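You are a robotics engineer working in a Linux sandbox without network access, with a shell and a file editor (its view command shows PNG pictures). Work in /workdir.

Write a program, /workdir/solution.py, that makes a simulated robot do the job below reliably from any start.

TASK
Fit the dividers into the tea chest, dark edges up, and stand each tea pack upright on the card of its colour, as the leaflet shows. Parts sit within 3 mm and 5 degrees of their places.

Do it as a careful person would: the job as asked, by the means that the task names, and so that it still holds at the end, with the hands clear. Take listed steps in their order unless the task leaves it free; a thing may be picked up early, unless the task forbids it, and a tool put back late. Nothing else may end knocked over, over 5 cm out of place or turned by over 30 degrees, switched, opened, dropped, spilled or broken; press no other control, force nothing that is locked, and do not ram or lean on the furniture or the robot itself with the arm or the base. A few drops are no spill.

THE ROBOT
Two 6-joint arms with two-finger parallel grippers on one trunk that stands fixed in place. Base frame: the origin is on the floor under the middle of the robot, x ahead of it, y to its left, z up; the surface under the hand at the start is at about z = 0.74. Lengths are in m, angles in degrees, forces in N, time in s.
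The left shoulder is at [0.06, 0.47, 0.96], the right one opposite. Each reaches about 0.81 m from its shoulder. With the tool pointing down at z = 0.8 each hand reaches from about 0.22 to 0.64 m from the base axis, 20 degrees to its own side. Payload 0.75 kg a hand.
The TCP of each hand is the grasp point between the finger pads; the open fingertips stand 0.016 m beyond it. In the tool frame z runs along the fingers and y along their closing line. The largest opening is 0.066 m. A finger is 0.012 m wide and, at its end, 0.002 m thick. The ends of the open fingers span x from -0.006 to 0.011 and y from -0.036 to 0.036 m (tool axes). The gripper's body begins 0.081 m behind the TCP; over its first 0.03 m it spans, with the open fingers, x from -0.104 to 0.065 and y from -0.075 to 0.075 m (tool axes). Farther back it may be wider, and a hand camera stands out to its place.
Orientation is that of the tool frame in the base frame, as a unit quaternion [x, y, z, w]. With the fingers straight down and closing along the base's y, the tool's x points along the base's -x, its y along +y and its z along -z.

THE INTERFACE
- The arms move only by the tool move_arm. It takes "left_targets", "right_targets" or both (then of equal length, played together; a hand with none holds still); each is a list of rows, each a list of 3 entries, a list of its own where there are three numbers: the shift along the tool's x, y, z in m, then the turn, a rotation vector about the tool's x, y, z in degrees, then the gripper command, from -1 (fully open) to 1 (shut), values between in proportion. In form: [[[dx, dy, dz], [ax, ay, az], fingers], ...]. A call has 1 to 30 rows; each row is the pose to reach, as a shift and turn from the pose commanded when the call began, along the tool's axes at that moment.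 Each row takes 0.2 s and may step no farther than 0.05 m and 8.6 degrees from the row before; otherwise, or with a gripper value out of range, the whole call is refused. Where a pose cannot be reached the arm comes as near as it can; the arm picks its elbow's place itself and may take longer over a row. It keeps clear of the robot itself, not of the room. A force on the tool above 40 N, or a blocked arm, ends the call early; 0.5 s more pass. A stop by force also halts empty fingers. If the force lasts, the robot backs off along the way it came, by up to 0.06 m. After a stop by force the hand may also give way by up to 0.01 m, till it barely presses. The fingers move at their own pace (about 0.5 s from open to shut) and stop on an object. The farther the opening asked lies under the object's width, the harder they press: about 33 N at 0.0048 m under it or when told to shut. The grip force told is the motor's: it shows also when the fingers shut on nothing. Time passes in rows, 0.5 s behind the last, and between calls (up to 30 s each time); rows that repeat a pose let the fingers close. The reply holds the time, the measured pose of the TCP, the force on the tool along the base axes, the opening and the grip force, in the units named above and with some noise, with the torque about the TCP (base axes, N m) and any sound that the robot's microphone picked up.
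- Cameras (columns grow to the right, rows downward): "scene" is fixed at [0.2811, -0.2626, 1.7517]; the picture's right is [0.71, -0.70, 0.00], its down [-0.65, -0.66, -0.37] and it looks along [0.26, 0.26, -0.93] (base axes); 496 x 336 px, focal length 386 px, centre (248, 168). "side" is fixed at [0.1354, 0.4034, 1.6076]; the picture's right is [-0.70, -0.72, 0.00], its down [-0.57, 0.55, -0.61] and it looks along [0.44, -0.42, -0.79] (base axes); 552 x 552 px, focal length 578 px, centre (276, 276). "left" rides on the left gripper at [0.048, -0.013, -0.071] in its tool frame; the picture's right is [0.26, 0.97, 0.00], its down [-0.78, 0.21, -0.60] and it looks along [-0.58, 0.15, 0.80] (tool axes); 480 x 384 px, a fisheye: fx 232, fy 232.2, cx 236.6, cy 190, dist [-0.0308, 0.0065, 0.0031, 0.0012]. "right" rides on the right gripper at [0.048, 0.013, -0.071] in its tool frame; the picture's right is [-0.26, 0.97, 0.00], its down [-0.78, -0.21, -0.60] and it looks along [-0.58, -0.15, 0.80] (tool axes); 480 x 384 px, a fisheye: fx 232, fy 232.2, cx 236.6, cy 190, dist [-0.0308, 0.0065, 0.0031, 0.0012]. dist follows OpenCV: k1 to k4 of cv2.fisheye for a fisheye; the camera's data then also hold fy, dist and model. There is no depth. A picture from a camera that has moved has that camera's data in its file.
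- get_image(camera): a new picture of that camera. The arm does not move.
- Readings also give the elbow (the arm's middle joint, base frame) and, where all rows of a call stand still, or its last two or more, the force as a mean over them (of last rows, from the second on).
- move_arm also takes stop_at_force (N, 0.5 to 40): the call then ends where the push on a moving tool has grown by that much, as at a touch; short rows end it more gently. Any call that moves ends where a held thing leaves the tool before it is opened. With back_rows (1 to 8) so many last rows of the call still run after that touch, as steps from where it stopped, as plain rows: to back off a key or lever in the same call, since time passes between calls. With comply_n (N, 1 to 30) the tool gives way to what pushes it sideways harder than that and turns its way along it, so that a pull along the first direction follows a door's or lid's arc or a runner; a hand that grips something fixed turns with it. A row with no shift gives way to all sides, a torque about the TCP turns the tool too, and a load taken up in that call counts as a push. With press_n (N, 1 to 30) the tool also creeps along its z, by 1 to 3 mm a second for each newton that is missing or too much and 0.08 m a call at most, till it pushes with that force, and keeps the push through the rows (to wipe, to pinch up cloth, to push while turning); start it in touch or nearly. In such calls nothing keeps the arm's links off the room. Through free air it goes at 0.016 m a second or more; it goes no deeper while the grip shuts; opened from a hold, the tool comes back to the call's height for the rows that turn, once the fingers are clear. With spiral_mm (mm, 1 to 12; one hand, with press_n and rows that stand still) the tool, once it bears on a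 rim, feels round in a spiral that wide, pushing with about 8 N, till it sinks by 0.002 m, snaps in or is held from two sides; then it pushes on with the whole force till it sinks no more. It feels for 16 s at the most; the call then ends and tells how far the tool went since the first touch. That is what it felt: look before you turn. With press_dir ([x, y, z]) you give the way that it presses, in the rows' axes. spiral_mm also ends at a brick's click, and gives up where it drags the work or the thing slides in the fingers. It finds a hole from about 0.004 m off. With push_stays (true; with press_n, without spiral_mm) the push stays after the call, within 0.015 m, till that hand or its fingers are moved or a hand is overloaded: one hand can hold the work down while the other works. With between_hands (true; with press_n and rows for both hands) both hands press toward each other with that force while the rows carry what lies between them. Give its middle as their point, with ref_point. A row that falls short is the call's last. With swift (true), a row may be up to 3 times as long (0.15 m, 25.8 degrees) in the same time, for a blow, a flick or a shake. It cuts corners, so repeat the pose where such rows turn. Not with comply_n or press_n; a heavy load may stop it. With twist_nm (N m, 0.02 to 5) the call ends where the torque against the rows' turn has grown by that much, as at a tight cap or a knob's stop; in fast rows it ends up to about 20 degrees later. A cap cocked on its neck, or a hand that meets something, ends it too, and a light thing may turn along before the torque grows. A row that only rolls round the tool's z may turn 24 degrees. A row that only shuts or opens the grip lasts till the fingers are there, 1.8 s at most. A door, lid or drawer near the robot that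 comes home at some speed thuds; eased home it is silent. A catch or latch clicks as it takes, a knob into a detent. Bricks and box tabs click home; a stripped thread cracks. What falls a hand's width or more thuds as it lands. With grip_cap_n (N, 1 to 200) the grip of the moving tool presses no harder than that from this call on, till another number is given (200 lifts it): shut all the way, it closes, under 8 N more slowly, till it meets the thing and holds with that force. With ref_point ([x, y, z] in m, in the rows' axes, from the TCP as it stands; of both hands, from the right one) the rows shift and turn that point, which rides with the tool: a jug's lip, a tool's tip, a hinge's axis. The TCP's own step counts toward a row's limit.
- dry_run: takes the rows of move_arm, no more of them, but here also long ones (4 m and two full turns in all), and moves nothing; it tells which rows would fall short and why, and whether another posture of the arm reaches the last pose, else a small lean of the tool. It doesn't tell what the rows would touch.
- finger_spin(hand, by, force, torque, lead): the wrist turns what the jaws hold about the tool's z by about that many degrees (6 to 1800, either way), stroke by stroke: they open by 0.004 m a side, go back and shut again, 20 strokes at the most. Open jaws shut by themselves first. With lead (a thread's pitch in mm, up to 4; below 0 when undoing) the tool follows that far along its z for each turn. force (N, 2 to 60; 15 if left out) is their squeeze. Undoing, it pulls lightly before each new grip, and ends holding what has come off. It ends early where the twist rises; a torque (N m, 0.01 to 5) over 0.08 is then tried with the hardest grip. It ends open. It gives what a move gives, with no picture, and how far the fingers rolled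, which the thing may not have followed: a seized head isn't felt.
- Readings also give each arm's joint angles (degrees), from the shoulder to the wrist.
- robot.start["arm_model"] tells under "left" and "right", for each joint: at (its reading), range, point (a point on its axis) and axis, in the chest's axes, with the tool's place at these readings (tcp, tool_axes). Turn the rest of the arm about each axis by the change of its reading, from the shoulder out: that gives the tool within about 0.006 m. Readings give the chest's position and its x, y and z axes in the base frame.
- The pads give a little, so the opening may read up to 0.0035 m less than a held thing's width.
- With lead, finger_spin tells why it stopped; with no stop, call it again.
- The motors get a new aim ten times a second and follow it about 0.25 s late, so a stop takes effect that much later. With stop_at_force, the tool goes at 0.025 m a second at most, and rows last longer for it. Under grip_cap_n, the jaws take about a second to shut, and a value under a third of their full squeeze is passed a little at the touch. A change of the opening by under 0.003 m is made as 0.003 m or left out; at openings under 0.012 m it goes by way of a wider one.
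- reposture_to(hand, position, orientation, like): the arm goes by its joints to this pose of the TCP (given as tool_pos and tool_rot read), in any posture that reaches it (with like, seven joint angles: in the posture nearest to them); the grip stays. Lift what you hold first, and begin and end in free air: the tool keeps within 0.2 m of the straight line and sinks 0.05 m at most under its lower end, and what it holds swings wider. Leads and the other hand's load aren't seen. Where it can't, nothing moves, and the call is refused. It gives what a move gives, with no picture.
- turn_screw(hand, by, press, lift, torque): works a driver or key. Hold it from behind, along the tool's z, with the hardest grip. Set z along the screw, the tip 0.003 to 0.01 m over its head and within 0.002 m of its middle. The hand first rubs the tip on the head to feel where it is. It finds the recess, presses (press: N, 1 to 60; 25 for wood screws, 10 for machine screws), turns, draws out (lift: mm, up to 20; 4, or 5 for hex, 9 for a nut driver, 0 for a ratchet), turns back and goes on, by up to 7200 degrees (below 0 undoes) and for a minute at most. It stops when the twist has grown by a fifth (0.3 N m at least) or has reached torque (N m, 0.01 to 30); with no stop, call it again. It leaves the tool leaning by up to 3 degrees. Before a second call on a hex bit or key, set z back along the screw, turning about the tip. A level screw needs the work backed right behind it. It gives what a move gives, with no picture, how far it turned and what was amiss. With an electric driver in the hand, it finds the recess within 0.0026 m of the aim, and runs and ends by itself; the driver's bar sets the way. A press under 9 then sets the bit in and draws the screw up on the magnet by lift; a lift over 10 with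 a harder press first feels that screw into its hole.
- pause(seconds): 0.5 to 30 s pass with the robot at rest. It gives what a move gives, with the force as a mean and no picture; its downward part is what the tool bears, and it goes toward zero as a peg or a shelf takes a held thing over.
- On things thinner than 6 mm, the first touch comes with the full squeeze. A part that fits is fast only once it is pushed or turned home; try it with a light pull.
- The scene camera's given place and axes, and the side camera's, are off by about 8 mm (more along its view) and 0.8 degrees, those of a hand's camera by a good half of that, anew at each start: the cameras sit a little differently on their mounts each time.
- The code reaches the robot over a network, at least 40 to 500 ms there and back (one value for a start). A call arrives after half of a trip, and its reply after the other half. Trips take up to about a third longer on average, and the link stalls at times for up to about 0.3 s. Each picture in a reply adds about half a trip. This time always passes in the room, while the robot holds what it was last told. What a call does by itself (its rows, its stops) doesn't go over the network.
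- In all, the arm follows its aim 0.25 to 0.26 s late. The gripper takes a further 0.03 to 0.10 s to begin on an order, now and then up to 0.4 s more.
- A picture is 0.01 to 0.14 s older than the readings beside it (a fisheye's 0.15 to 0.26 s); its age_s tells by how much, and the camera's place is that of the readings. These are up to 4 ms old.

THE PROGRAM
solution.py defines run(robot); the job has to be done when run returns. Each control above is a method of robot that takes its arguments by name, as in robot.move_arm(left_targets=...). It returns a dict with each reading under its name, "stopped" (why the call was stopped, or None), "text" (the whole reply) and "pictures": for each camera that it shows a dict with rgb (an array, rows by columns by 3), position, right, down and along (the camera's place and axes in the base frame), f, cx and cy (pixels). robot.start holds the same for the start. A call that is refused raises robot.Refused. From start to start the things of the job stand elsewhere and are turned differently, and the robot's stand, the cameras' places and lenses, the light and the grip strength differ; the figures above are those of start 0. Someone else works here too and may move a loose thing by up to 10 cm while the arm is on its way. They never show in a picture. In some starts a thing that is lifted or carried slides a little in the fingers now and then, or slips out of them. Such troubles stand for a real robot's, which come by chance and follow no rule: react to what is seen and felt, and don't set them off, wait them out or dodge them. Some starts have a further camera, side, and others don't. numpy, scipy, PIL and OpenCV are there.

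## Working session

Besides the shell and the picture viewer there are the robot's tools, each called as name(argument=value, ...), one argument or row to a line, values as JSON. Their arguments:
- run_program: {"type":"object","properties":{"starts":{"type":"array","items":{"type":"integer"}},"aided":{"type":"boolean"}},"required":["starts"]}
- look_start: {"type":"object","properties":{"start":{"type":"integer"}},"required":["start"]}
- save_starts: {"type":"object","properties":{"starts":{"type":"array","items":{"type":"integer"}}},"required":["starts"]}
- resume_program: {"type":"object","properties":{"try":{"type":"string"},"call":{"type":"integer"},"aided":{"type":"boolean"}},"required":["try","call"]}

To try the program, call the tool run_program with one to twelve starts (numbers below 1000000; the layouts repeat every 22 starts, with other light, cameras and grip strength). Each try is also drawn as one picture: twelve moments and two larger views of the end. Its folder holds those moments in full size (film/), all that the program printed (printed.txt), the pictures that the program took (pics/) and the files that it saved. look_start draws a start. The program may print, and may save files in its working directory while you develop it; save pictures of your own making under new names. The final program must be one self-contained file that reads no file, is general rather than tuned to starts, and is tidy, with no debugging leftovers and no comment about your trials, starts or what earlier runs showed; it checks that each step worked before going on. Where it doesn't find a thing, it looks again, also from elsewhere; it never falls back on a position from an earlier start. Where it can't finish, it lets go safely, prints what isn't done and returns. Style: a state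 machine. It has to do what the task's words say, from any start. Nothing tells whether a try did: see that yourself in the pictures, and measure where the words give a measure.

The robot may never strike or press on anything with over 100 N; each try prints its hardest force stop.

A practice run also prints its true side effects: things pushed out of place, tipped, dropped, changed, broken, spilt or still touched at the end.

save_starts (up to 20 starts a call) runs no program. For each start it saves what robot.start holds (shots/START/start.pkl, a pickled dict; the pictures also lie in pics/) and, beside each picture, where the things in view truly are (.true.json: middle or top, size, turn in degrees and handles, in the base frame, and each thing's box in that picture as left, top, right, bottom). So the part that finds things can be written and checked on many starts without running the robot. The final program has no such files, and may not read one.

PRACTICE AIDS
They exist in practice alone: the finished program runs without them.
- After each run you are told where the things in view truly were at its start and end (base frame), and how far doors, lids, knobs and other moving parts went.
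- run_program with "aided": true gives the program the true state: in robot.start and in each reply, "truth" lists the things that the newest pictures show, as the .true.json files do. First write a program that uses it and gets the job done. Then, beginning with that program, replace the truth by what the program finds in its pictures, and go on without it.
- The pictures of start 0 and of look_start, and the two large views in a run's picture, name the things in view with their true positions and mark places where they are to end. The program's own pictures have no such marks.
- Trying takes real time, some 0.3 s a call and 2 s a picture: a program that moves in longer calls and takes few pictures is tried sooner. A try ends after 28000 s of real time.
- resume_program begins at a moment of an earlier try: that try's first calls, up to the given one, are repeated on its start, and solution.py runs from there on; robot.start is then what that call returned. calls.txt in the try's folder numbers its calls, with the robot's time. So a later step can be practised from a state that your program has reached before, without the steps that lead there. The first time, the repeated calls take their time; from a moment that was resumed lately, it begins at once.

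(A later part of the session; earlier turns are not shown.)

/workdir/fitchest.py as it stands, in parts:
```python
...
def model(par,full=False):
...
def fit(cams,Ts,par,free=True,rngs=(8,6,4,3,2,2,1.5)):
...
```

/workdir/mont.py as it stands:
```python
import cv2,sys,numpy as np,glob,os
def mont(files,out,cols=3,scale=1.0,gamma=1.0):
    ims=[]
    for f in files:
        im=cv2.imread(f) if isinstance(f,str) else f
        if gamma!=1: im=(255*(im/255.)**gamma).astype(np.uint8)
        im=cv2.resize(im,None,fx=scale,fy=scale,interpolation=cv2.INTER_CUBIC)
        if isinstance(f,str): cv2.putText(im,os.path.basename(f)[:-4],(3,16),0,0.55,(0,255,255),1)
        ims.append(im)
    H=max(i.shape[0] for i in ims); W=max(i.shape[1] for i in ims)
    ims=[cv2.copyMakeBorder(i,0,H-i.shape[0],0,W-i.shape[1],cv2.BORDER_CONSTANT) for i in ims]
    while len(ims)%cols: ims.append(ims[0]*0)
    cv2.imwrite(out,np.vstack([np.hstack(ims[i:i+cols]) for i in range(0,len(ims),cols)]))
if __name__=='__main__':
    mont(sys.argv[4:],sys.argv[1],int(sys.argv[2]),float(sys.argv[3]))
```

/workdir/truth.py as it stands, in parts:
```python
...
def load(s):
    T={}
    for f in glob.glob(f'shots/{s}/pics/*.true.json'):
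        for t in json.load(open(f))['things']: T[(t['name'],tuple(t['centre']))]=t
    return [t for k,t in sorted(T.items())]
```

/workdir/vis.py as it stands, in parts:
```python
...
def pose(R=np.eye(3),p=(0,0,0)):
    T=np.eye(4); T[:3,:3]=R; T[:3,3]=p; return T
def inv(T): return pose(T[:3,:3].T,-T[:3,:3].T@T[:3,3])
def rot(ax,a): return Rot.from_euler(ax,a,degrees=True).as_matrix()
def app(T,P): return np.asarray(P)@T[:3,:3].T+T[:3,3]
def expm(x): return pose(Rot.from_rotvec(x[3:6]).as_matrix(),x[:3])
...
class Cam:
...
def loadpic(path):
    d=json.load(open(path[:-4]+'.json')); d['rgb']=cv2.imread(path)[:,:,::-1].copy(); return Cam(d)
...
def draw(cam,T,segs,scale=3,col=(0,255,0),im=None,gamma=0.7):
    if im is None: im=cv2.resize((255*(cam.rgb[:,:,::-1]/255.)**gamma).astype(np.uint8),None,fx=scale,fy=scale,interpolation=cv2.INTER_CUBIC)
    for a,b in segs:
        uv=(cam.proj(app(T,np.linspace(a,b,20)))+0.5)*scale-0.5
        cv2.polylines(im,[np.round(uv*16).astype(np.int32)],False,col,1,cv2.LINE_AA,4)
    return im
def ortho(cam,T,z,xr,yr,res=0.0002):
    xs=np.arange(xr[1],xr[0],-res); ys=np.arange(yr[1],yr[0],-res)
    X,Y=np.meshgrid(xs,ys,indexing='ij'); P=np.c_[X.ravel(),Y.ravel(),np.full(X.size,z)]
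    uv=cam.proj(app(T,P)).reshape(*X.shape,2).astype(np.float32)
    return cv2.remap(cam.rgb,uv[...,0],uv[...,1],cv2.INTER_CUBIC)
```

```bash
cd /workdir; head -c 12000 runs/005_start1/printed.txt; P=runs/005_start1/pics; ls $P | grep png | head -20 | tr '\n' ' '; python3 mont.py v/m0.png 3 1 $(ls $P/*.png | sed -n 5,13p)
```

```text
 r t 2.8 cmd [ 330. -450. 1000.] reach 0.362 err [ 0.2  2.6 -2.3] [0.92 0.46 0.11] [1.8, 0.4, 0.7] 0.0661 None
left hand would fall short: row 1 (row 1: the arm is stretched; short by 0.181 m and 0.0 degrees; no clear posture reaches the last pose from here)
 l t 6.3 cmd [423.9  32.8 865. ] reach 0.528 err [-1.9  0.   1.6] [ 0.29  0.12 -0.08] [-3.0, 2.3, 0.6] 0.0661 None
 l t 8.4 cmd [423.9  32.8 800. ] reach 0.521 err [ 0.7 -2.8  5.6] [-0.05 -0.21 -0.1 ] [-0.3, -0.2, 0.9] 0.0661 None
 l t 11.4 cmd [423.9  32.8 800. ] reach 0.521 err [ 1.3 -2.7  5.2] [-0.11 -0.27 -0.01] [-0.6, -0.2, 1.9] 0.0123 None
time: 11.4
left_tool_pos: [0.4252, 0.0301, 0.8052]
left_tool_rot: [0.709, 0.684, -0.124, 0.123]
left_ft_force: [-0.6, -0.2, 1.9]
left_mean force: [-0.51, 0.12, 0.95]
left_ft_torque: [0.04, 0.13, 0.09]
left_width: 0.0123
left_grip_force: 15.1
left_joint angles: [45.3, 45.2, 0.0, 71.9, 18.7, 50.3, -57.2]
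left_elbow: [0.2391, 0.2888, 1.1288]
right_tool_pos: [0.3301, -0.4474, 0.9977]
right_tool_rot: [-0.001, 1.0, 0.008, -0.004]
right_ft_force: [2.9, 0.0, 1.1]
right_mean force: [1.88, 0.43, 0.24]
right_ft_torque: [-0.04, 0.02, -0.03]
right_width: 0.0661
right_grip_force: 0.1
right_joint angles: [4.1, -14.9, 0.0, 117.9, 0.9, 77.4, 3.8]
right_elbow: [0.0412, -0.471, 1.2651]
left joints allow a turn about the tool's z of: [110.0, -230.0]
chest position: [0.0, 0.0001, 0.9599]
chest axes: [[1.0, 0.0, 0.0], [0.0, 1.0, 0.0], [0.0, 0.0, 1.0]]
 l t 13.6 cmd [373.9  32.8 800. ] reach 0.487 err [21.5  6.2  4.2] [-0.8  -1.63  1.55] [6.3, -2.5, 4.2] 0.0118 None
 l t 16.9 cmd [263.9  32.8 800. ] reach 0.424 err [21.6  3.2  3.4] [-0.72 -1.36  1.67] [6.1, -1.5, 4.1] 0.0118 None
 l t 18.5 cmd [263.9  32.8 800. ] reach 0.424 err [9.  0.5 1.2] [-0.22 -0.94  0.36] [3.1, -1.4, 0.7] 0.0431 None
 l t 20.1 cmd [263.9  32.8 880. ] reach 0.436 err [  1.2   4.5 -10.1] [ 1.45  0.25 -0.19] [1.6, -0.1, -1.4] 0.0661 None
{'name': 'tea chest', 'centre': [0.364, 0.009, 0.77], 'size': [0.208, 0.172, 0.06], 'yaw': -92.0, 'tilt': 0, 'foot_top_z': [0.74, 0.8]}
 l t 23.7 cmd [ 330.  400. 1000.] reach 0.368 err [-4.3 -1.5 -6. ] [-0.34  0.69 -0.57] [0.7, 0.0, -0.9] 0.0661 None
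 r t 27.3 cmd [364. -21. 920.] reach 0.522 err [ 0.2 -1.8 -0.5] [-0.16  0.18  0.09] [-1.4, -3.0, -0.2] 0.0661 None
p0 r t 28.9 cmd [364. -21. 870.] reach 0.511 err [1.9 1.4 3.7] [0.31 0.04 0.07] [0.2, 0.0, 1.1] 0.0661 None
step0_2 r t 30.0 cmd [366. -21. 870.] reach 0.512 err [0.2 1.1 2.9] [0.2  0.04 0.05] [-0.8, -0.7, 0.9] 0.0661 None
step0_4 r t 31.2 cmd [368. -21. 870.] reach 0.512 err [-1.7  1.1  2.6] [0.2  0.04 0.05] [-0.3, -1.7, 0.5] 0.0661 None
step0_6 r t 32.3 cmd [370. -21. 870.] reach 0.513 err [-1.9  0.9  1.4] [-0.03  0.04 -0.  ] [-1.6, -2.4, 0.4] 0.0661 None
step0_8 r t 33.5 cmd [372. -21. 870.] reach 0.514 err [-1.9  0.1  1.2] [-0.03  0.04 -0.  ] [-1.5, -3.5, -0.3] 0.0661 None
step0_10 r t 34.6 cmd [374. -21. 870.] reach 0.515 err [-2.8  0.8  1.9] [0.09 0.04 0.02] [-1.6, -2.2, 0.2] 0.0661 None
step0_12 r t 35.8 cmd [376. -21. 870.] reach 0.516 err [-2.5  0.9  1.6] [0.09 0.04 0.02] [-2.4, -2.5, -0.1] 0.0661 None
step0_10 r t 37.0 cmd [374. -21. 870.] reach 0.515 err [-0.5  0.9  1.6] [0.09 0.04 0.02] [-0.4, -1.9, 0.0] 0.0661 None
step0_8 r t 38.1 cmd [372. -21. 870.] reach 0.514 err [1.5 0.9 1.6] [0.09 0.04 0.02] [1.0, 0.9, 1.5] 0.0661 None
step0_6 r t 39.3 cmd [370. -21. 870.] reach 0.513 err [3.1 0.2 1.1] [-0.    0.04 -0.11] [0.8, 1.6, -0.3] 0.0661 None
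step0_4 r t 40.4 cmd [368. -21. 870.] reach 0.512 err [ 3.1 -0.5 -1.1] [-0.33  0.16 -0.19] [1.2, 1.0, 0.0] 0.0661 None
step0_2 r t 41.6 cmd [366. -21. 870.] reach 0.512 err [ 2.9 -0.1 -2.2] [-0.33  0.16 -0.19] [0.0, 1.4, 0.0] 0.0661 None
step0_0 r t 42.8 cmd [364. -21. 870.] reach 0.511 err [ 3.  -1.5 -5. ] [-0.56  0.3  -0.24] [0.7, 2.0, -0.6] 0.0661 None
step1_2 r t 43.9 cmd [364. -19. 870.] reach 0.512 err [ 2.  -3.3 -5. ] [-0.69  0.41 -0.15] [0.7, -1.1, -0.6] 0.0661 None
step1_4 r t 45.1 cmd [364. -17. 870.] reach 0.514 err [ 2.1 -3.1 -2.2] [-0.45  0.16 -0.21] [-0.8, -1.7, -0.5] 0.0661 None
step1_6 r t 46.2 cmd [364. -15. 870.] reach 0.516 err [ 2.6 -2.2  1.1] [-0.2   0.05 -0.28] [-0.6, -2.5, 0.2] 0.0661 None
step1_8 r t 47.4 cmd [364. -13. 870.] reach 0.518 err [ 3.  -3.4  0.5] [-0.2   0.05 -0.28] [-1.0, -3.4, 0.2] 0.0661 None
step1_10 r t 48.5 cmd [364. -11. 870.] reach 0.520 err [ 2.6 -2.6  1.2] [-0.06  0.04 -0.36] [0.1, -3.2, 0.4] 0.0661 None
step1_12 r t 49.7 cmd [364.  -9. 870.] reach 0.521 err [ 2.3 -2.4  0.9] [-0.06  0.04 -0.36] [-1.2, -3.8, 0.3] 0.0661 None
step1_10 r t 50.9 cmd [364. -11. 870.] reach 0.520 err [ 2.3 -0.3  0.9] [-0.06  0.04 -0.36] [-1.1, -1.2, 0.4] 0.0661 None
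step1_8 r t 52.0 cmd [364. -13. 870.] reach 0.518 err [ 1.8  0.7 -1.6] [-0.22  0.05 -0.16] [0.2, 1.5, -0.2] 0.0661 None
step1_6 r t 53.2 cmd [364. -15. 870.] reach 0.516 err [ 0.2  0.5 -5.6] [-0.58  0.3  -0.12] [1.3, 1.9, 0.6] 0.0661 None
step1_4 r t 54.5 cmd [364. -17. 870.] reach 0.514 err [-0.6  1.  -8.7] [-0.76  0.53  0.19] [0.4, 3.3, -0.1] 0.0661 None
step1_2 r t 55.6 cmd [364. -19. 870.] reach 0.512 err [-1.3  1.3 -9.8] [-0.9   0.53  0.27] [2.1, 3.2, -0.3] 0.0661 None
step1_0 r t 56.8 cmd [364. -21. 870.] reach 0.511 err [-1.9  1.4 -9.9] [-1.04  0.53  0.36] [1.8, 3.2, -1.6] 0.0661 None
step2_2 r t 57.9 cmd [364. -21. 872.] reach 0.511 err [ -1.7   1.  -10.7] [-1.01  0.53  0.25] [0.8, 2.1, -2.0] 0.0661 None
step2_4 r t 59.1 cmd [364. -21. 874.] reach 0.511 err [ -1.5   0.9 -10.1] [-0.88  0.42  0.16] [1.2, 3.6, -0.4] 0.0661 None
step2_6 r t 60.3 cmd [364. -21. 876.] reach 0.512 err [ -1.8   0.4 -11.1] [-0.96  0.42  0.02] [0.8, 1.6, -0.8] 0.0661 None
step2_8 r t 61.4 cmd [364. -21. 878.] reach 0.512 err [ -1.8   0.3 -10.4] [-0.85  0.42  0.05] [1.1, 2.8, -2.0] 0.0661 None
step2_10 r t 62.6 cmd [364. -21. 880.] reach 0.513 err [ -2.2  -0.9 -12.5] [-1.3   0.54 -0.05] [0.9, 0.8, 0.2] 0.0661 None
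step2_12 r t 63.7 cmd [364. -21. 882.] reach 0.513 err [ -2.3  -1.5 -13.5] [-1.38  0.54 -0.19] [-0.2, 1.3, -1.2] 0.0661 None
step2_10 r t 64.9 cmd [364. -21. 880.] reach 0.513 err [ -2.1  -1.1 -11.3] [-1.19  0.53 -0.03] [0.8, 2.6, -0.7] 0.0661 None
step2_8 r t 66.1 cmd [364. -21. 878.] reach 0.512 err [-1.9 -0.7 -9. ] [-1.08  0.42 -0.  ] [0.7, 2.2, -0.8] 0.0661 None
step2_6 r t 67.2 cmd [364. -21. 876.] reach 0.512 err [-1.2  0.4 -7. ] [-0.77  0.3   0.19] [0.7, 2.0, 0.2] 0.0661 None
step2_4 r t 68.4 cmd [364. -21. 874.] reach 0.511 err [-1.1  1.  -5.4] [-0.68  0.19  0.32] [1.9, 1.7, 0.1] 0.0661 None
step2_2 r t 69.5 cmd [364. -21. 872.] reach 0.511 err [-0.9  1.6 -3.3] [-0.44  0.05  0.26] [0.0, 1.0, 0.0] 0.0661 None
step2_0 r t 70.7 cmd [364. -21. 870.] reach 0.511 err [-0.8  1.8 -1.7] [-0.32  0.05  0.28] [1.2, 2.0, 0.0] 0.0661 None
yaw0 r t 71.9 cmd [364. -21. 870.] reach 0.511 err [-0.8  1.8 -1.7] [-0.32  0.05  0.28] [1.6, 1.7, -0.5] 0.0661 None
yaw1 r t 73.0 cmd [364. -21. 870.] reach 0.509 err [-1.1  1.8 -3.2] [-0.29  0.16 -0.36] [1.9, 2.0, -0.5] 0.0661 None
yaw2 r t 74.2 cmd [364. -21. 870.] reach 0.508 err [-1.5  1.2 -5. ] [-0.6   0.15 -0.48] [0.9, 2.2, -0.4] 0.0661 None
yaw3 r t 75.3 cmd [364. -21. 870.] reach 0.507 err [-2.   1.5 -7.7] [-0.95  0.39  0.08] [1.4, 2.8, -0.3] 0.0661 None
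yaw2 r t 76.5 cmd [364. -21. 870.] reach 0.508 err [-2.5  0.1 -7.8] [-1.07  0.51  0.58] [0.1, 0.5, -1.3] 0.0661 None
yaw1 r t 77.7 cmd [364. -21. 870.] reach 0.509 err [-1.9 -1.6 -7.5] [-1.02  0.3   0.3 ] [-0.2, -0.5, -0.4] 0.0661 None
yaw0 r t 78.8 cmd [364. -21. 870.] reach 0.511 err [-1.2 -1.3 -4.4] [-1.09  0.31  0.58] [-1.7, -2.2, -0.2] 0.0661 None
yaw-1 r t 80.0 cmd [364. -21. 870.] reach 0.512 err [-0.1 -1.5 -1.5] [-0.52  0.17  0.07] [-0.1, -1.7, 0.2] 0.0661 None
yaw0 r t 81.2 cmd [364. -21. 870.] reach 0.511 err [ 0.1  1.2 -2.7] [ 0.02  0.04 -0.23] [0.7, 1.8, -0.2] 0.0661 None
yaw0 r t 82.3 cmd [364. -21. 870.] reach 0.511 err [ 0.2  1.2 -2.7] [ 0.02  0.04 -0.23] [0.7, 1.5, 0.6] 0.0661 None
yaw0 r t 83.5 cmd [364. -21. 870.] reach 0.511 err [ 0.2  1.2 -2.7] [ 0.02  0.04 -0.23] [0.9, 3.1, 0.4] 0.0661 None
up r t 84.5 cmd [364. -21. 895.] reach 0.516 err [ -1.   -2.2 -13.1] [-1.14  0.31 -0.25] [-0.3, 1.0, -2.0] 0.0661 None
down(0, 0, 0) r t 86.7 cmd [364. -21. 870.] reach 0.511 err [0.2 2.  5.4] [ 0.51 -0.19  0.24] [0.4, 0.8, 0.8] 0.0661 None
up r t 87.6 cmd [365. -21. 895.] reach 0.516 err [ -2.1  -2.  -14.5] [-1.3   0.42 -0.05] [-0.7, 1.0, -1.2] 0.0661 None
down(1, 0, 0) r t 89.8 cmd [365. -21. 870.] reach 0.511 err [-0.4  2.8  4.7] [ 0.37 -0.19  0.32] [0.1, -0.9, 1.1] 0.0661 None
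up r t 90.8 cmd [366. -21. 895.] reach 0.517 err [ -3.  -2. -14.] [-1.3   0.42 -0.05] [-0.6, 0.2, -0.4] 0.0661 None
down(2, 0, 0) r t 93.0 cmd [366. -21. 870.] reach 0.512 err [-0.9  3.3  4.8] [ 0.46 -0.19  0.46] [-0.6, 1.0, -0.1] 0.0661 None
up r t 94.0 cmd [366. -20. 895.] reach 0.517 err [ -2.3  -2.2 -14. ] [-1.39  0.43 -0.19] [0.6, -0.5, -1.0] 0.0661 None
down(2, 1, 0) r t 96.2 cmd [366. -20. 870.] reach 0.512 err [-0.2  3.1  5.2] [ 0.34 -0.19  0.43] [-0.4, 0.0, 1.1] 0.0661 None
up r t 97.1 cmd [366. -19. 895.] reach 0.518 err [ -2.   -2.5 -13.9] [-1.39  0.43 -0.19] [0.1, 0.1, -2.6] 0.0661 None
down(2, 2, 0) r t 99.3 cmd [366. -19. 870.] reach 0.513 err [-0.4  2.3  5.2] [ 0.48 -0.19  0.35] [0.2, 0.2, 1.6] 0.0661 None
up r t 100.3 cmd [364. -21. 895.] reach 0.516 err [ -1.1  -2.8 -13.3] [-1.27  0.42 -0.16] [0.2, 0.6, -2.1] 0.0661 None
down(0, 0, 0) r t 102.5 cmd [364. -21. 870.] reach 0.511 err [0.4 1.3 5.1] [ 0.39 -0.19  0.21] [-0.3, 0.2, 1.6] 0.0661 None
dith(0, 0, 0) r t 106.1 cmd [364. -21. 870.] reach 0.511 err [ 0.   0.1 -2.8] [-0.25  0.05 -0.05] [0.2, 1.0, -0.5] 0.0661 None
dith(1, 0, 0) r t 109.6 cmd [365. -21. 870.] reach 0.511 err [-0.9 -0.3 -3.3] [-0.25  0.05 -0.05] [-0.3, -0.8, -0.3] 0.0661 None
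dith(2, 0, 0) r t 113.2 cmd [366. -21. 870.] reach 0.512 err [-0.6 -1.1 -3.7] [-0.5   0.05  0.01] [-1.0, -1.2, 0.0] 0.0661 None
dith(2, 1, 0) r t 116.8 cmd [366. -20. 870.] reach 0.512 err [-0.4 -1.6 -3.8] [-0.47  0.05 -0.1 ] [-1.2, -1.6, -0.9] 0.0661 None
dith(2, 2, 0) r t 120.3 cmd [366. -19. 870.] reach 0.513 err [-0.1 -1.2 -4.8] [-0.61  0.05 -0.01] [0.4, 0.7, 0.3] 0.0661 None
dith(2, 2, 1) r t 123.9 cmd [366. -19. 871.] reach 0.513 err [-1.1 -1.2 -4.6] [-0.61  0.05 -0.01] [-0.5, -0.4, -0.5] 0.0661 None
dith(2, 2, 2) r t 127.5 cmd [366. -19. 872.] reach 0.514 err [-0.5 -1.5 -5.3] [-0.58  0.19 -0.12] [0.3, -0.3, 0.2] 0.0661 None
dith(0, 0, 0) r t 131.0 cmd [364. -21. 870.] reach 0.511 err [-0.2 -0.2 -3.9] [-0.36  0.05 -0.08] [-0.3, 0.2, -0.2] 0.0661 None
[0.3638, -0.0212, 0.8661] [0.017, 0.976, -0.007, 0.216]
[0.3638, -0.0212, 0.8661] [0.017, 0.976, -0.007, 0.216]
[0.3638, -0.0212, 0.8661] [0.017, 0.976, -0.007, 0.216]
000_left.png 000_right.png 000_scene.png 000_side.png 005_left.png 007_left.png 010_left.png 012_left.png 015_left.png 018_scene.png 022_right.png 024_right.png 026_right.png 028_right.png 031_right.png 033_right.png 035_right.png 037_right.png 039_right.png 042_right.png 
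```

View /workdir/v/m0.png

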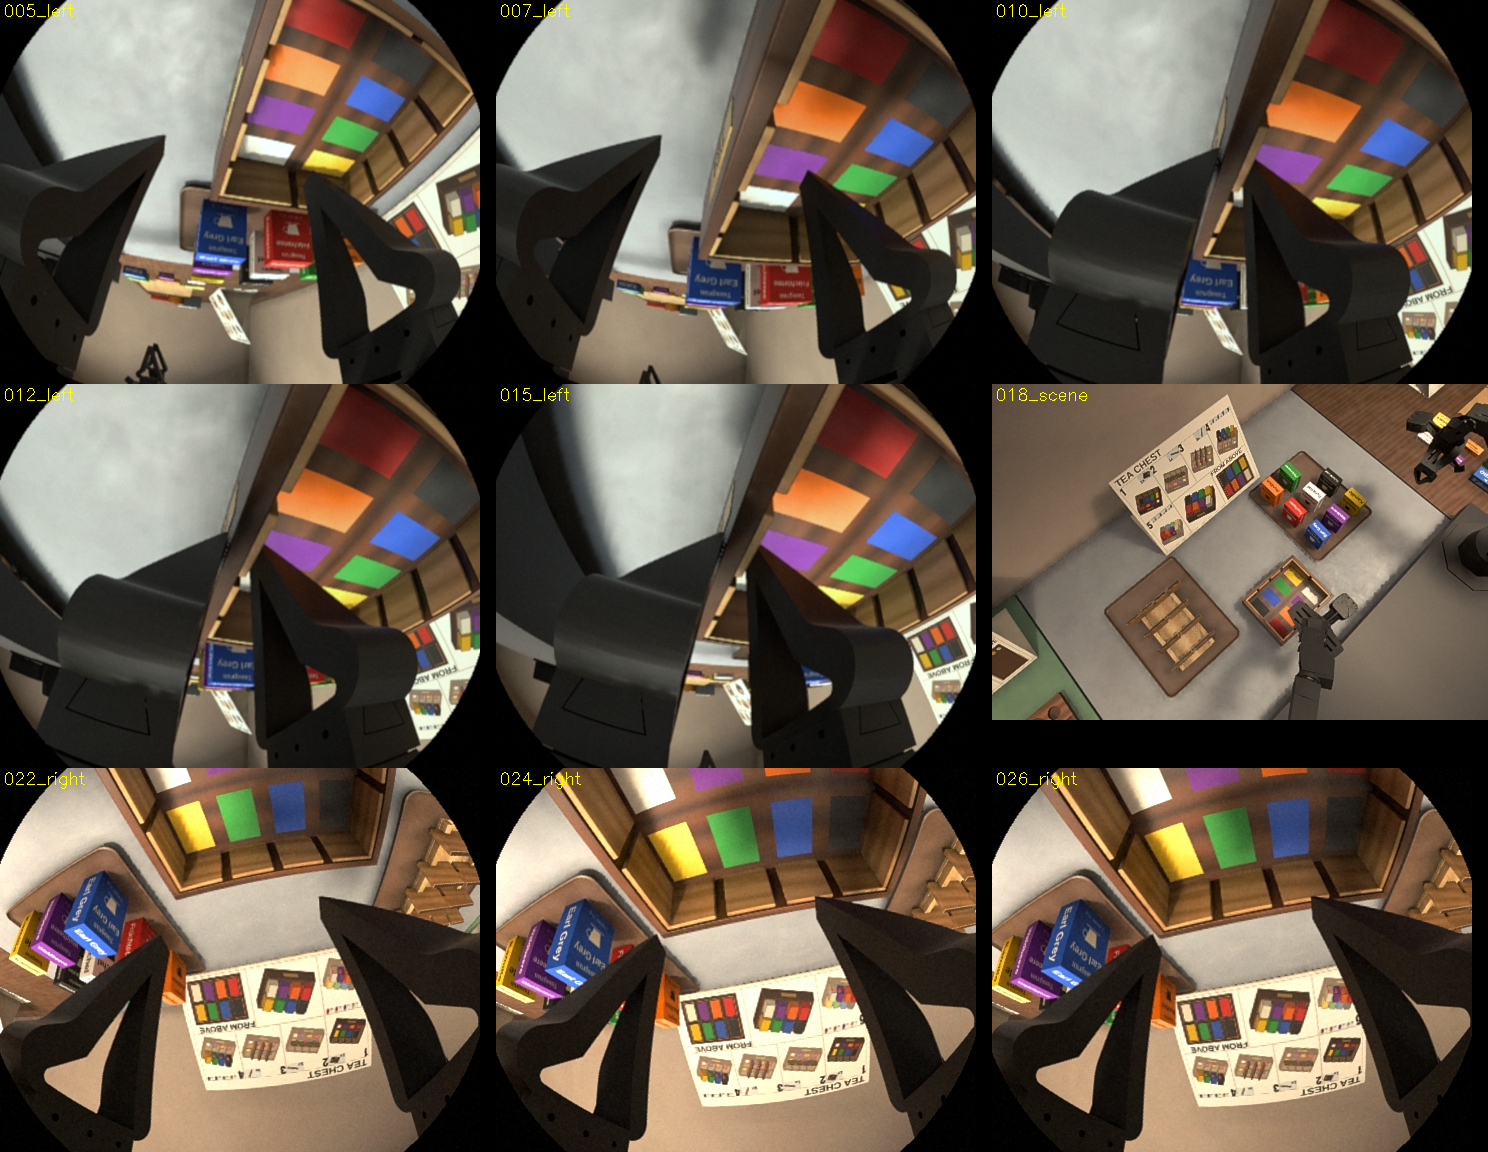

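```bash
cd /workdir; cat > kin.py <<'E'
from vis import *
class Kin:
    def __init__(s,start,side):
        m=start['arm_model'][side]; idx=[0,1,3,4,5,6]; base=np.array(start['chest position'])
        s.at=np.array(m['at'])[idx]; s.pt=np.array(m['point'])[idx]+base; s.ax=np.array(m['axis'])[idx]
        s.ax/=np.linalg.norm(s.ax,axis=1)[:,None]
        U,_,V=np.linalg.svd(np.array(m['tool_axes']).T); s.T0=pose(U@V,np.array(m['tcp'])+base)
    def fk(s,q,jac=False):
        T=np.eye(4); J=np.zeros((6,6)); o=[]
        for j in range(6):
            o.append((app(T,s.pt[j]),T[:3,:3]@s.ax[j]))
            R=Rot.from_rotvec(s.ax[j]*np.radians(q[j]-s.at[j])).as_matrix(); T=T@pose(R,s.pt[j]-R@s.pt[j])
        T=T@s.T0
        if not jac: return T
        for j,(p,a) in enumerate(o): J[:,j]=np.radians(np.r_[np.cross(a,T[:3,3]-p),a])
        return T,J
    def ik(s,T,q):
        q=np.array(q,float)
        for _ in range(30):
            F,J=s.fk(q,True); e=np.r_[T[:3,3]-F[:3,3],Rot.from_matrix(T[:3,:3]@F[:3,:3].T).as_rotvec()]
            if np.abs(e).max()<1e-7: break
            d=np.linalg.solve(J.T@J+1e-10*np.eye(6),J.T@e); q+=d*min(1,15/np.abs(d).max())
        return q
E
cat > an1.py <<'E'
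from kin import *
import fitchest as fc, io, contextlib
np.set_printoptions(suppress=True,linewidth=200,precision=2)
st=pickle.load(open('shots/1/start.pkl','rb')); K=Kin(st,'right')
L=pickle.load(open('runs/005_start1/log.pkl','rb'))
par=pickle.load(open('chestfit.pkl','rb'))[2]
W=pose(rot('z',-2),(0.364,0.009,0.74))
print(L[-1]['rep'].keys())
prev=None; out=[]
for e in L:
    if e['side']!='right': continue
    if e['kind']=='move': mv=e; continue
    pic=e['rep']['pictures']['right']; cam=Cam(pic); r=mv['rep']
    Tm=pose(Rot.from_quat(r['right_tool_rot']).as_matrix(),r['right_tool_pos'])
    with contextlib.redirect_stdout(io.StringIO()):
        if prev is None: T=fc.fit([cam],[inv(cam.T)@W@expm(np.array([0,0.005,0.012,0.03,0,0]))],par,False,(20,16,12,10,8,6,4,3,2))[0][0]; X=inv(Tm)@cam.T
        else: T=fc.fit([cam],[inv(cam.T)@prev],par,False,(8,6,4,3,2,2))[0][0]
    prev=cam.T@T
    Tt=W@inv(T)@inv(X)
    qm=np.array(r['right_joint angles'])[[0,1,3,4,5,6]]
    qc=K.ik(pose(e['R'],e['p']),qm); qr=K.ik(cam.T@inv(X),qm); qt=K.ik(Tt,qm)
    if not out: q0=qc
    out.append((qc,qr,qt))
    print(f"{e['tag']:14s}",'c',qc-q0,'r-c',qr-qc,'t-r',qt-qr,'tcp t-r',(Tt[:3,3]-Tm[:3,3])*1000)
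pickle.dump(out,open('an1.pkl','wb'))
cv2.imwrite('v/a.png',draw(cam,T,fc.model(par)[0][:,:2]))
E
python3 an1.py
```

```text
dict_keys(['stopped', 'text', 'taken', 'truth', 'pictures'])
s              c [0. 0. 0. 0. 0. 0.] r-c [-0.15 -0.18  0.36  0.14 -0.07 -0.27] t-r [-0.25  1.03 -0.56 -1.48  0.12 -0.64] tcp t-r [ 6.66 -1.55 -4.63]
p0             c [ 0.    3.4   4.07 -1.66 -6.73  3.64] r-c [-0.16 -0.03 -0.67  0.17  0.3  -0.35] t-r [-0.23  1.11 -0.72 -1.56  0.27 -0.6 ] tcp t-r [ 6.79 -1.53 -4.71]
step0_2        c [-0.2   3.57  3.76 -1.6  -6.69  3.38] r-c [ 0.03 -0.17 -0.29  0.12  0.23 -0.08] t-r [-0.19  1.12 -0.67 -1.67  0.21 -0.5 ] tcp t-r [ 6.32 -1.44 -4.76]
step0_4        c [-0.41  3.74  3.46 -1.55 -6.65  3.11] r-c [ 0.22 -0.3   0.02  0.06  0.15  0.19] t-r [-0.21  1.15 -0.78 -1.58  0.3  -0.58] tcp t-r [ 6.4  -1.38 -4.73]
step0_6        c [-0.61  3.91  3.15 -1.49 -6.61  2.84] r-c [ 0.22 -0.19  0.08 -0.02  0.12  0.21] t-r [-0.22  1.16 -0.79 -1.57  0.31 -0.57] tcp t-r [ 6.64 -1.65 -4.84]
step0_8        c [-0.81  4.08  2.83 -1.43 -6.57  2.57] r-c [ 0.18 -0.27  0.28 -0.04  0.04  0.21] t-r [-0.16  1.19 -0.86 -1.62  0.38 -0.53] tcp t-r [ 6.5  -1.28 -4.7 ]
step0_10       c [-1.02  4.26  2.51 -1.37 -6.52  2.3 ] r-c [ 0.29 -0.31  0.16 -0.01  0.18  0.23] t-r [-0.17  1.01 -0.47 -1.72  0.02 -0.42] tcp t-r [ 6.44 -1.68 -4.66]
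step0_12       c [-1.22  4.44  2.19 -1.31 -6.48  2.04] r-c [ 0.3  -0.3   0.21 -0.03  0.13  0.29] t-r [-0.2   1.17 -0.78 -1.62  0.29 -0.53] tcp t-r [ 6.42 -1.65 -4.77]
step0_10       c [-1.02  4.26  2.51 -1.37 -6.52  2.3 ] r-c [ 0.1  -0.13 -0.11  0.03  0.17  0.02] t-r [-0.19  1.11 -0.65 -1.68  0.17 -0.49] tcp t-r [ 6.32 -1.74 -4.78]
step0_8        c [-0.81  4.08  2.83 -1.43 -6.57  2.57] r-c [-0.1   0.07 -0.46  0.1   0.23 -0.25] t-r [-0.21  1.15 -0.75 -1.62  0.27 -0.54] tcp t-r [ 6.43 -1.65 -4.77]
step0_6        c [-0.61  3.91  3.15 -1.49 -6.61  2.84] r-c [-0.32  0.21 -0.56  0.15  0.24 -0.38] t-r [-0.2   1.22 -0.92 -1.57  0.38 -0.6 ] tcp t-r [ 6.6  -1.49 -4.95]
step0_4        c [-0.41  3.74  3.46 -1.55 -6.65  3.11] r-c [-0.35  0.44 -0.57  0.16  0.29 -0.36] t-r [-0.2   1.16 -0.8  -1.6   0.32 -0.56] tcp t-r [ 6.44 -1.6  -4.89]
step0_2        c [-0.2   3.57  3.76 -1.6  -6.69  3.38] r-c [-0.31  0.61 -0.68  0.15  0.25 -0.32] t-r [-0.18  1.12 -0.69 -1.69  0.24 -0.48] tcp t-r [ 6.49 -1.49 -4.85]
step0_0        c [ 0.    3.4   4.07 -1.66 -6.73  3.64] r-c [-0.37  0.7  -0.31  0.12  0.12 -0.27] t-r [-0.22  1.24 -0.98 -1.59  0.38 -0.6 ] tcp t-r [ 6.64 -1.29 -4.53]
step1_2        c [ 0.1   3.75  3.44 -1.6  -6.44  3.59] r-c [-0.38  0.4   0.27  0.07 -0.12 -0.24] t-r [-0.21  1.22 -0.93 -1.57  0.43 -0.6 ] tcp t-r [ 6.67 -1.31 -4.86]
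step1_4        c [ 0.2   4.09  2.81 -1.54 -6.14  3.54] r-c [-0.34  0.08  0.27  0.01  0.01 -0.22] t-r [-0.18  1.14 -0.7  -1.69  0.23 -0.46] tcp t-r [ 6.33 -1.5  -4.86]
step1_6        c [ 0.3   4.44  2.17 -1.47 -5.85  3.49] r-c [-0.32 -0.14  0.05 -0.04  0.21 -0.13] t-r [-0.21  1.05 -0.53 -1.72  0.06 -0.45] tcp t-r [ 6.52 -1.92 -4.9 ]
step1_8        c [ 0.39  4.8   1.53 -1.41 -5.55  3.43] r-c [-0.43 -0.25  0.35 -0.08  0.   -0.09] t-r [-0.22  1.09 -0.65 -1.6   0.16 -0.54] tcp t-r [ 6.58 -1.71 -4.74]
step1_10       c [ 0.49  5.15  0.88 -1.35 -5.24  3.37] r-c [-0.33 -0.24  0.23 -0.08  0.06 -0.03] t-r [-0.21  1.06 -0.55 -1.69  0.08 -0.47] tcp t-r [ 6.47 -1.76 -5.  ]
step1_12       c [ 0.59  5.51  0.22 -1.28 -4.93  3.32] r-c [-0.32 -0.18  0.18 -0.08  0.05  0.02] t-r [-0.21  1.02 -0.51 -1.67  0.09 -0.49] tcp t-r [ 6.64 -1.83 -4.79]
step1_10       c [ 0.49  5.15  0.88 -1.35 -5.24  3.37] r-c [-0.23  0.19 -0.52 -0.01  0.35 -0.05] t-r [-0.19  0.98 -0.39 -1.73 -0.03 -0.43] tcp t-r [ 6.62 -1.85 -4.94]
step1_8        c [ 0.39  4.8   1.53 -1.41 -5.55  3.43] r-c [-0.1   0.52 -0.59  0.02  0.22 -0.03] t-r [-0.2   1.05 -0.58 -1.72  0.11 -0.48] tcp t-r [ 6.39 -1.64 -4.92]
step1_6        c [ 0.3   4.44  2.17 -1.47 -5.85  3.49] r-c [-0.    0.89 -0.56  0.09  0.27 -0.12] t-r [-0.21  1.12 -0.66 -1.68  0.16 -0.52] tcp t-r [ 6.67 -1.61 -4.85]
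step1_4        c [ 0.2   4.09  2.81 -1.54 -6.14  3.54] r-c [ 0.06  1.3  -0.66  0.13  0.2  -0.23] t-r [-0.18  1.06 -0.55 -1.7   0.15 -0.46] tcp t-r [ 6.48 -1.87 -5.11]
step1_2        c [ 0.1   3.75  3.44 -1.6  -6.44  3.59] r-c [ 0.17  1.43 -0.67  0.15  0.21 -0.24] t-r [-0.23  1.02 -0.54 -1.64  0.09 -0.53] tcp t-r [ 6.44 -1.71 -4.9 ]
step1_0        c [ 0.    3.4   4.07 -1.66 -6.73  3.64] r-c [ 0.23  1.36 -0.63  0.16  0.27 -0.27] t-r [-0.24  1.13 -0.69 -1.65  0.18 -0.56] tcp t-r [ 6.68 -1.59 -4.65]
step2_2        c [ 0.    3.24  3.94 -1.59 -6.48  3.49] r-c [ 0.17  1.45 -0.5   0.1   0.09 -0.15] t-r [-0.19  1.06 -0.59 -1.68  0.11 -0.5 ] tcp t-r [ 6.57 -1.61 -5.06]
step2_4        c [ 0.    3.09  3.81 -1.51 -6.22  3.35] r-c [ 0.18  1.34 -0.42  0.02  0.   -0.01] t-r [-0.2   1.15 -0.78 -1.62  0.35 -0.55] tcp t-r [ 6.52 -1.35 -4.86]
step2_6        c [ 0.    2.93  3.68 -1.44 -5.96  3.2 ] r-c [ 0.19  1.31 -0.22 -0.06 -0.03  0.15] t-r [-0.2   1.23 -0.88 -1.6   0.4  -0.57] tcp t-r [ 6.69 -1.46 -4.74]
step2_8        c [ 0.    2.78  3.54 -1.37 -5.7   3.05] r-c [ 0.17  1.18 -0.1  -0.1  -0.07  0.28] t-r [-0.17  1.16 -0.76 -1.66  0.3  -0.51] tcp t-r [ 6.64 -1.63 -4.73]
step2_10       c [ 0.    2.63  3.4  -1.3  -5.44  2.91] r-c [ 0.19  1.34  0.01 -0.14  0.06  0.26] t-r [-0.19  1.24 -0.92 -1.54  0.44 -0.58] tcp t-r [ 6.58 -1.4  -4.72]
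step2_12       c [ 0.    2.48  3.26 -1.22 -5.18  2.76] r-c [ 0.2   1.39  0.1  -0.19  0.04  0.4 ] t-r [-0.21  1.1  -0.59 -1.67  0.16 -0.51] tcp t-r [ 6.63 -1.72 -4.75]
step2_10       c [ 0.    2.63  3.4  -1.3  -5.44  2.91] r-c [ 0.18  1.24 -0.04 -0.13  0.17  0.24] t-r [-0.2   1.1  -0.65 -1.63  0.22 -0.54] tcp t-r [ 6.6  -1.68 -4.74]
step2_8        c [ 0.    2.78  3.54 -1.37 -5.7   3.05] r-c [ 0.21  1.03 -0.05 -0.15  0.2   0.16] t-r [-0.24  1.14 -0.76 -1.58  0.25 -0.6 ] tcp t-r [ 6.72 -1.54 -4.95]
step2_6        c [ 0.    2.93  3.68 -1.44 -5.96  3.2 ] r-c [ 0.19  0.9  -0.25 -0.13  0.18 -0.03] t-r [-0.19  1.18 -0.8  -1.62  0.36 -0.55] tcp t-r [ 6.4  -1.54 -4.74]
step2_4        c [ 0.    3.09  3.81 -1.51 -6.22  3.35] r-c [ 0.19  0.74 -0.29 -0.1   0.17 -0.19] t-r [-0.2   1.11 -0.62 -1.69  0.14 -0.47] tcp t-r [ 6.48 -1.75 -4.72]
step2_2        c [ 0.    3.24  3.94 -1.59 -6.48  3.49] r-c [ 0.2   0.57 -0.36 -0.11  0.13 -0.15] t-r [-0.19  1.13 -0.69 -1.7   0.22 -0.49] tcp t-r [ 6.57 -1.58 -4.7 ]
step2_0        c [ 0.    3.4   4.07 -1.66 -6.73  3.64] r-c [ 0.2   0.42 -0.4  -0.1   0.18 -0.11] t-r [-0.2   1.1  -0.62 -1.72  0.16 -0.47] tcp t-r [ 6.59 -1.65 -4.85]
yaw0           c [ 0.    3.4   4.07 -1.66 -6.73  3.64] r-c [ 0.2   0.42 -0.4  -0.1   0.18 -0.11] t-r [-0.2   1.15 -0.73 -1.68  0.26 -0.5 ] tcp t-r [ 6.6  -1.55 -4.8 ]
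yaw1           c [-0.07  3.15  4.53 -1.6  -7.36  2.72] r-c [ 0.28  0.7  -0.62 -0.07  0.41  0.47] t-r [-0.2   1.15 -0.73 -1.69  0.24 -0.5 ] tcp t-r [ 6.38 -1.21 -4.85]
yaw2           c [-0.14  2.9   4.99 -1.54 -7.98  1.79] r-c [ 0.33  0.93 -0.66 -0.27  0.62  0.76] t-r [-0.23  1.16 -0.74 -1.56  0.2  -0.58] tcp t-r [ 6.68 -1.27 -4.96]
yaw3           c [-0.22  2.65  5.43 -1.46 -8.6   0.85] r-c [ 0.3   1.22 -0.68 -0.    0.47  0.06] t-r [-0.23  1.08 -0.65 -1.64  0.12 -0.53] tcp t-r [ 6.68 -1.44 -4.83]
yaw2           c [-0.14  2.9   4.99 -1.54 -7.98  1.79] r-c [ 0.22  0.97 -0.24  0.07  0.27 -0.53] t-r [-0.22  1.06 -0.56 -1.67  0.06 -0.51] tcp t-r [ 6.82 -1.62 -5.  ]
yaw1           c [-0.07  3.15  4.53 -1.6  -7.36  2.72] r-c [ 0.15  0.66  0.29 -0.16  0.01 -0.1 ] t-r [-0.25  1.14 -0.71 -1.61  0.09 -0.57] tcp t-r [ 6.85 -1.17 -4.9 ]
yaw0           c [ 0.    3.4   4.07 -1.66 -6.73  3.64] r-c [ 0.08  0.44  0.03 -0.09  0.3  -0.75] t-r [-0.25  1.16 -0.76 -1.52  0.28 -0.6 ] tcp t-r [ 6.86 -1.65 -4.74]
yaw-1          c [ 0.07  3.66  3.6  -1.71 -6.1   4.55] r-c [-0.01  0.16  0.02 -0.1   0.35 -0.15] t-r [-0.17  1.11 -0.63 -1.72  0.17 -0.45] tcp t-r [ 6.38 -1.43 -4.82]
yaw0           c [ 0.    3.4   4.07 -1.66 -6.73  3.64] r-c [ 0.06  0.43 -0.19 -0.17 -0.12  0.51] t-r [-0.17  1.15 -0.73 -1.68  0.29 -0.45] tcp t-r [ 6.5  -1.65 -4.77]
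yaw0           c [ 0.    3.4   4.07 -1.66 -6.73  3.64] r-c [ 0.06  0.43 -0.19 -0.17 -0.12  0.51] t-r [-0.18  1.15 -0.73 -1.68  0.24 -0.46] tcp t-r [ 6.45 -1.54 -4.81]
yaw0           c [ 0.    3.4   4.07 -1.66 -6.73  3.64] r-c [ 0.06  0.43 -0.19 -0.17 -0.12  0.51] t-r [-0.17  1.1  -0.61 -1.74  0.13 -0.41] tcp t-r [ 6.43 -1.66 -4.88]
down(0, 0, 0)  c [ 0.    3.4   4.07 -1.66 -6.73  3.64] r-c [ 0.06 -0.4  -0.29 -0.03  0.14 -0.14] t-r [-0.21  1.25 -0.95 -1.55  0.4  -0.61] tcp t-r [ 6.91 -1.19 -4.74]
down(1, 0, 0)  c [-0.1   3.49  3.92 -1.63 -6.71  3.51] r-c [ 0.18 -0.33 -0.3  -0.05  0.04 -0.24] t-r [-0.22  1.14 -0.71 -1.62  0.19 -0.54] tcp t-r [ 6.65 -1.42 -4.79]
down(2, 0, 0)  c [-0.2   3.57  3.76 -1.6  -6.69  3.38] r-c [ 0.25 -0.33 -0.31 -0.05  0.05 -0.22] t-r [-0.24  1.18 -0.77 -1.58  0.22 -0.57] tcp t-r [ 6.76 -1.5  -4.82]
down(2, 1, 0)  c [-0.15  3.74  3.45 -1.57 -6.55  3.35] r-c [ 0.2  -0.35 -0.33 -0.03  0.1  -0.21] t-r [-0.2   1.14 -0.7  -1.68  0.18 -0.51] tcp t-r [ 6.33 -1.63 -4.86]
down(2, 2, 0)  c [-0.1   3.91  3.14 -1.54 -6.4   3.33] r-c [ 0.15 -0.46 -0.14 -0.07  0.01 -0.09] t-r [-0.22  1.19 -0.82 -1.6   0.28 -0.6 ] tcp t-r [ 6.8  -1.46 -4.79]
down(0, 0, 0)  c [ 0.    3.4   4.07 -1.66 -6.73  3.64] r-c [ 0.03 -0.43 -0.19 -0.04  0.07 -0.22] t-r [-0.22  1.15 -0.78 -1.57  0.3  -0.58] tcp t-r [ 6.73 -1.19 -4.68]
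dith(0, 0, 0)  c [ 0.    3.4   4.07 -1.66 -6.73  3.64] r-c [ 0.03  0.36 -0.08 -0.17 -0.09  0.26] t-r [-0.15  1.08 -0.57 -1.79  0.14 -0.39] tcp t-r [ 6.54 -1.37 -4.76]
dith(1, 0, 0)  c [-0.1   3.49  3.92 -1.63 -6.71  3.51] r-c [ 0.1   0.31  0.09 -0.17 -0.05  0.29] t-r [-0.16  1.19 -0.79 -1.69  0.35 -0.47] tcp t-r [ 6.58 -1.24 -4.67]
dith(2, 0, 0)  c [-0.2   3.57  3.76 -1.6  -6.69  3.38] r-c [ 0.05  0.29  0.25 -0.18 -0.05  0.19] t-r [-0.21  1.19 -0.81 -1.63  0.31 -0.56] tcp t-r [ 6.67 -1.5  -4.86]
dith(2, 1, 0)  c [-0.15  3.74  3.45 -1.57 -6.55  3.35] r-c [ 0.    0.27  0.33 -0.2  -0.12  0.27] t-r [-0.18  1.09 -0.61 -1.74  0.18 -0.44] tcp t-r [ 6.5  -1.59 -5.02]
dith(2, 2, 0)  c [-0.1   3.91  3.14 -1.54 -6.4   3.33] r-c [-0.02  0.43  0.19 -0.19 -0.09  0.18] t-r [-0.18  1.13 -0.68 -1.69  0.22 -0.48] tcp t-r [ 6.56 -1.68 -4.84]
dith(2, 2, 1)  c [-0.1   3.84  3.07 -1.51 -6.27  3.25] r-c [ 0.07  0.4   0.18 -0.16 -0.01  0.2 ] t-r [-0.17  1.1  -0.57 -1.74  0.13 -0.41] tcp t-r [ 6.65 -1.5  -4.96]
dith(2, 2, 2)  c [-0.1   3.76  3.01 -1.47 -6.15  3.18] r-c [-0.    0.48  0.23 -0.18 -0.05  0.17] t-r [-0.18  1.1  -0.65 -1.7   0.21 -0.47] tcp t-r [ 6.6  -1.74 -4.96]
dith(0, 0, 0)  c [ 0.    3.4   4.07 -1.66 -6.73  3.64] r-c [ 0.07  0.46 -0.04 -0.19 -0.04  0.26] t-r [-0.18  1.13 -0.67 -1.75  0.24 -0.44] tcp t-r [ 6.55 -1.47 -4.76]
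```

```bash
cd /workdir; cat > an2.py <<'E'
from vis import *
from mont import mont
ims=[]
for s,c in [(10,'scene'),(17,'scene'),(3,'side'),(2,'side'),(14,'scene'),(21,'scene')]:
    cam=loadpic(f'shots/{s}/pics/000_{c}.png')
    im=ortho(cam,inv(cam.T),0.74,(0.05,0.95),(-0.65,0.65),0.002)[:,:,::-1].copy()
    im=(255*(im/255.)**0.7).astype(np.uint8)
    for x in np.arange(0.1,0.95,0.1):
        r=int((0.95-x)/0.002); cv2.line(im,(0,r),(650,r),(0,255,255),1); cv2.putText(im,f'{x:.1f}',(2,r-2),0,0.4,(0,255,255))
    for y in np.arange(-0.6,0.65,0.2):
        r=int((0.65-y)/0.002); cv2.line(im,(r,0),(r,450),(0,255,255),1); cv2.putText(im,f'{y:.1f}',(r+2,12),0,0.4,(0,255,255))
    cv2.putText(im,f'{s} {c} {cam.T[:3,3].round(2)}',(200,440),0,0.5,(0,255,0))
    ims.append(im)
mont(ims,'v/m0.png',2)
E
python3 an2.py
```

```text
(no output)
```

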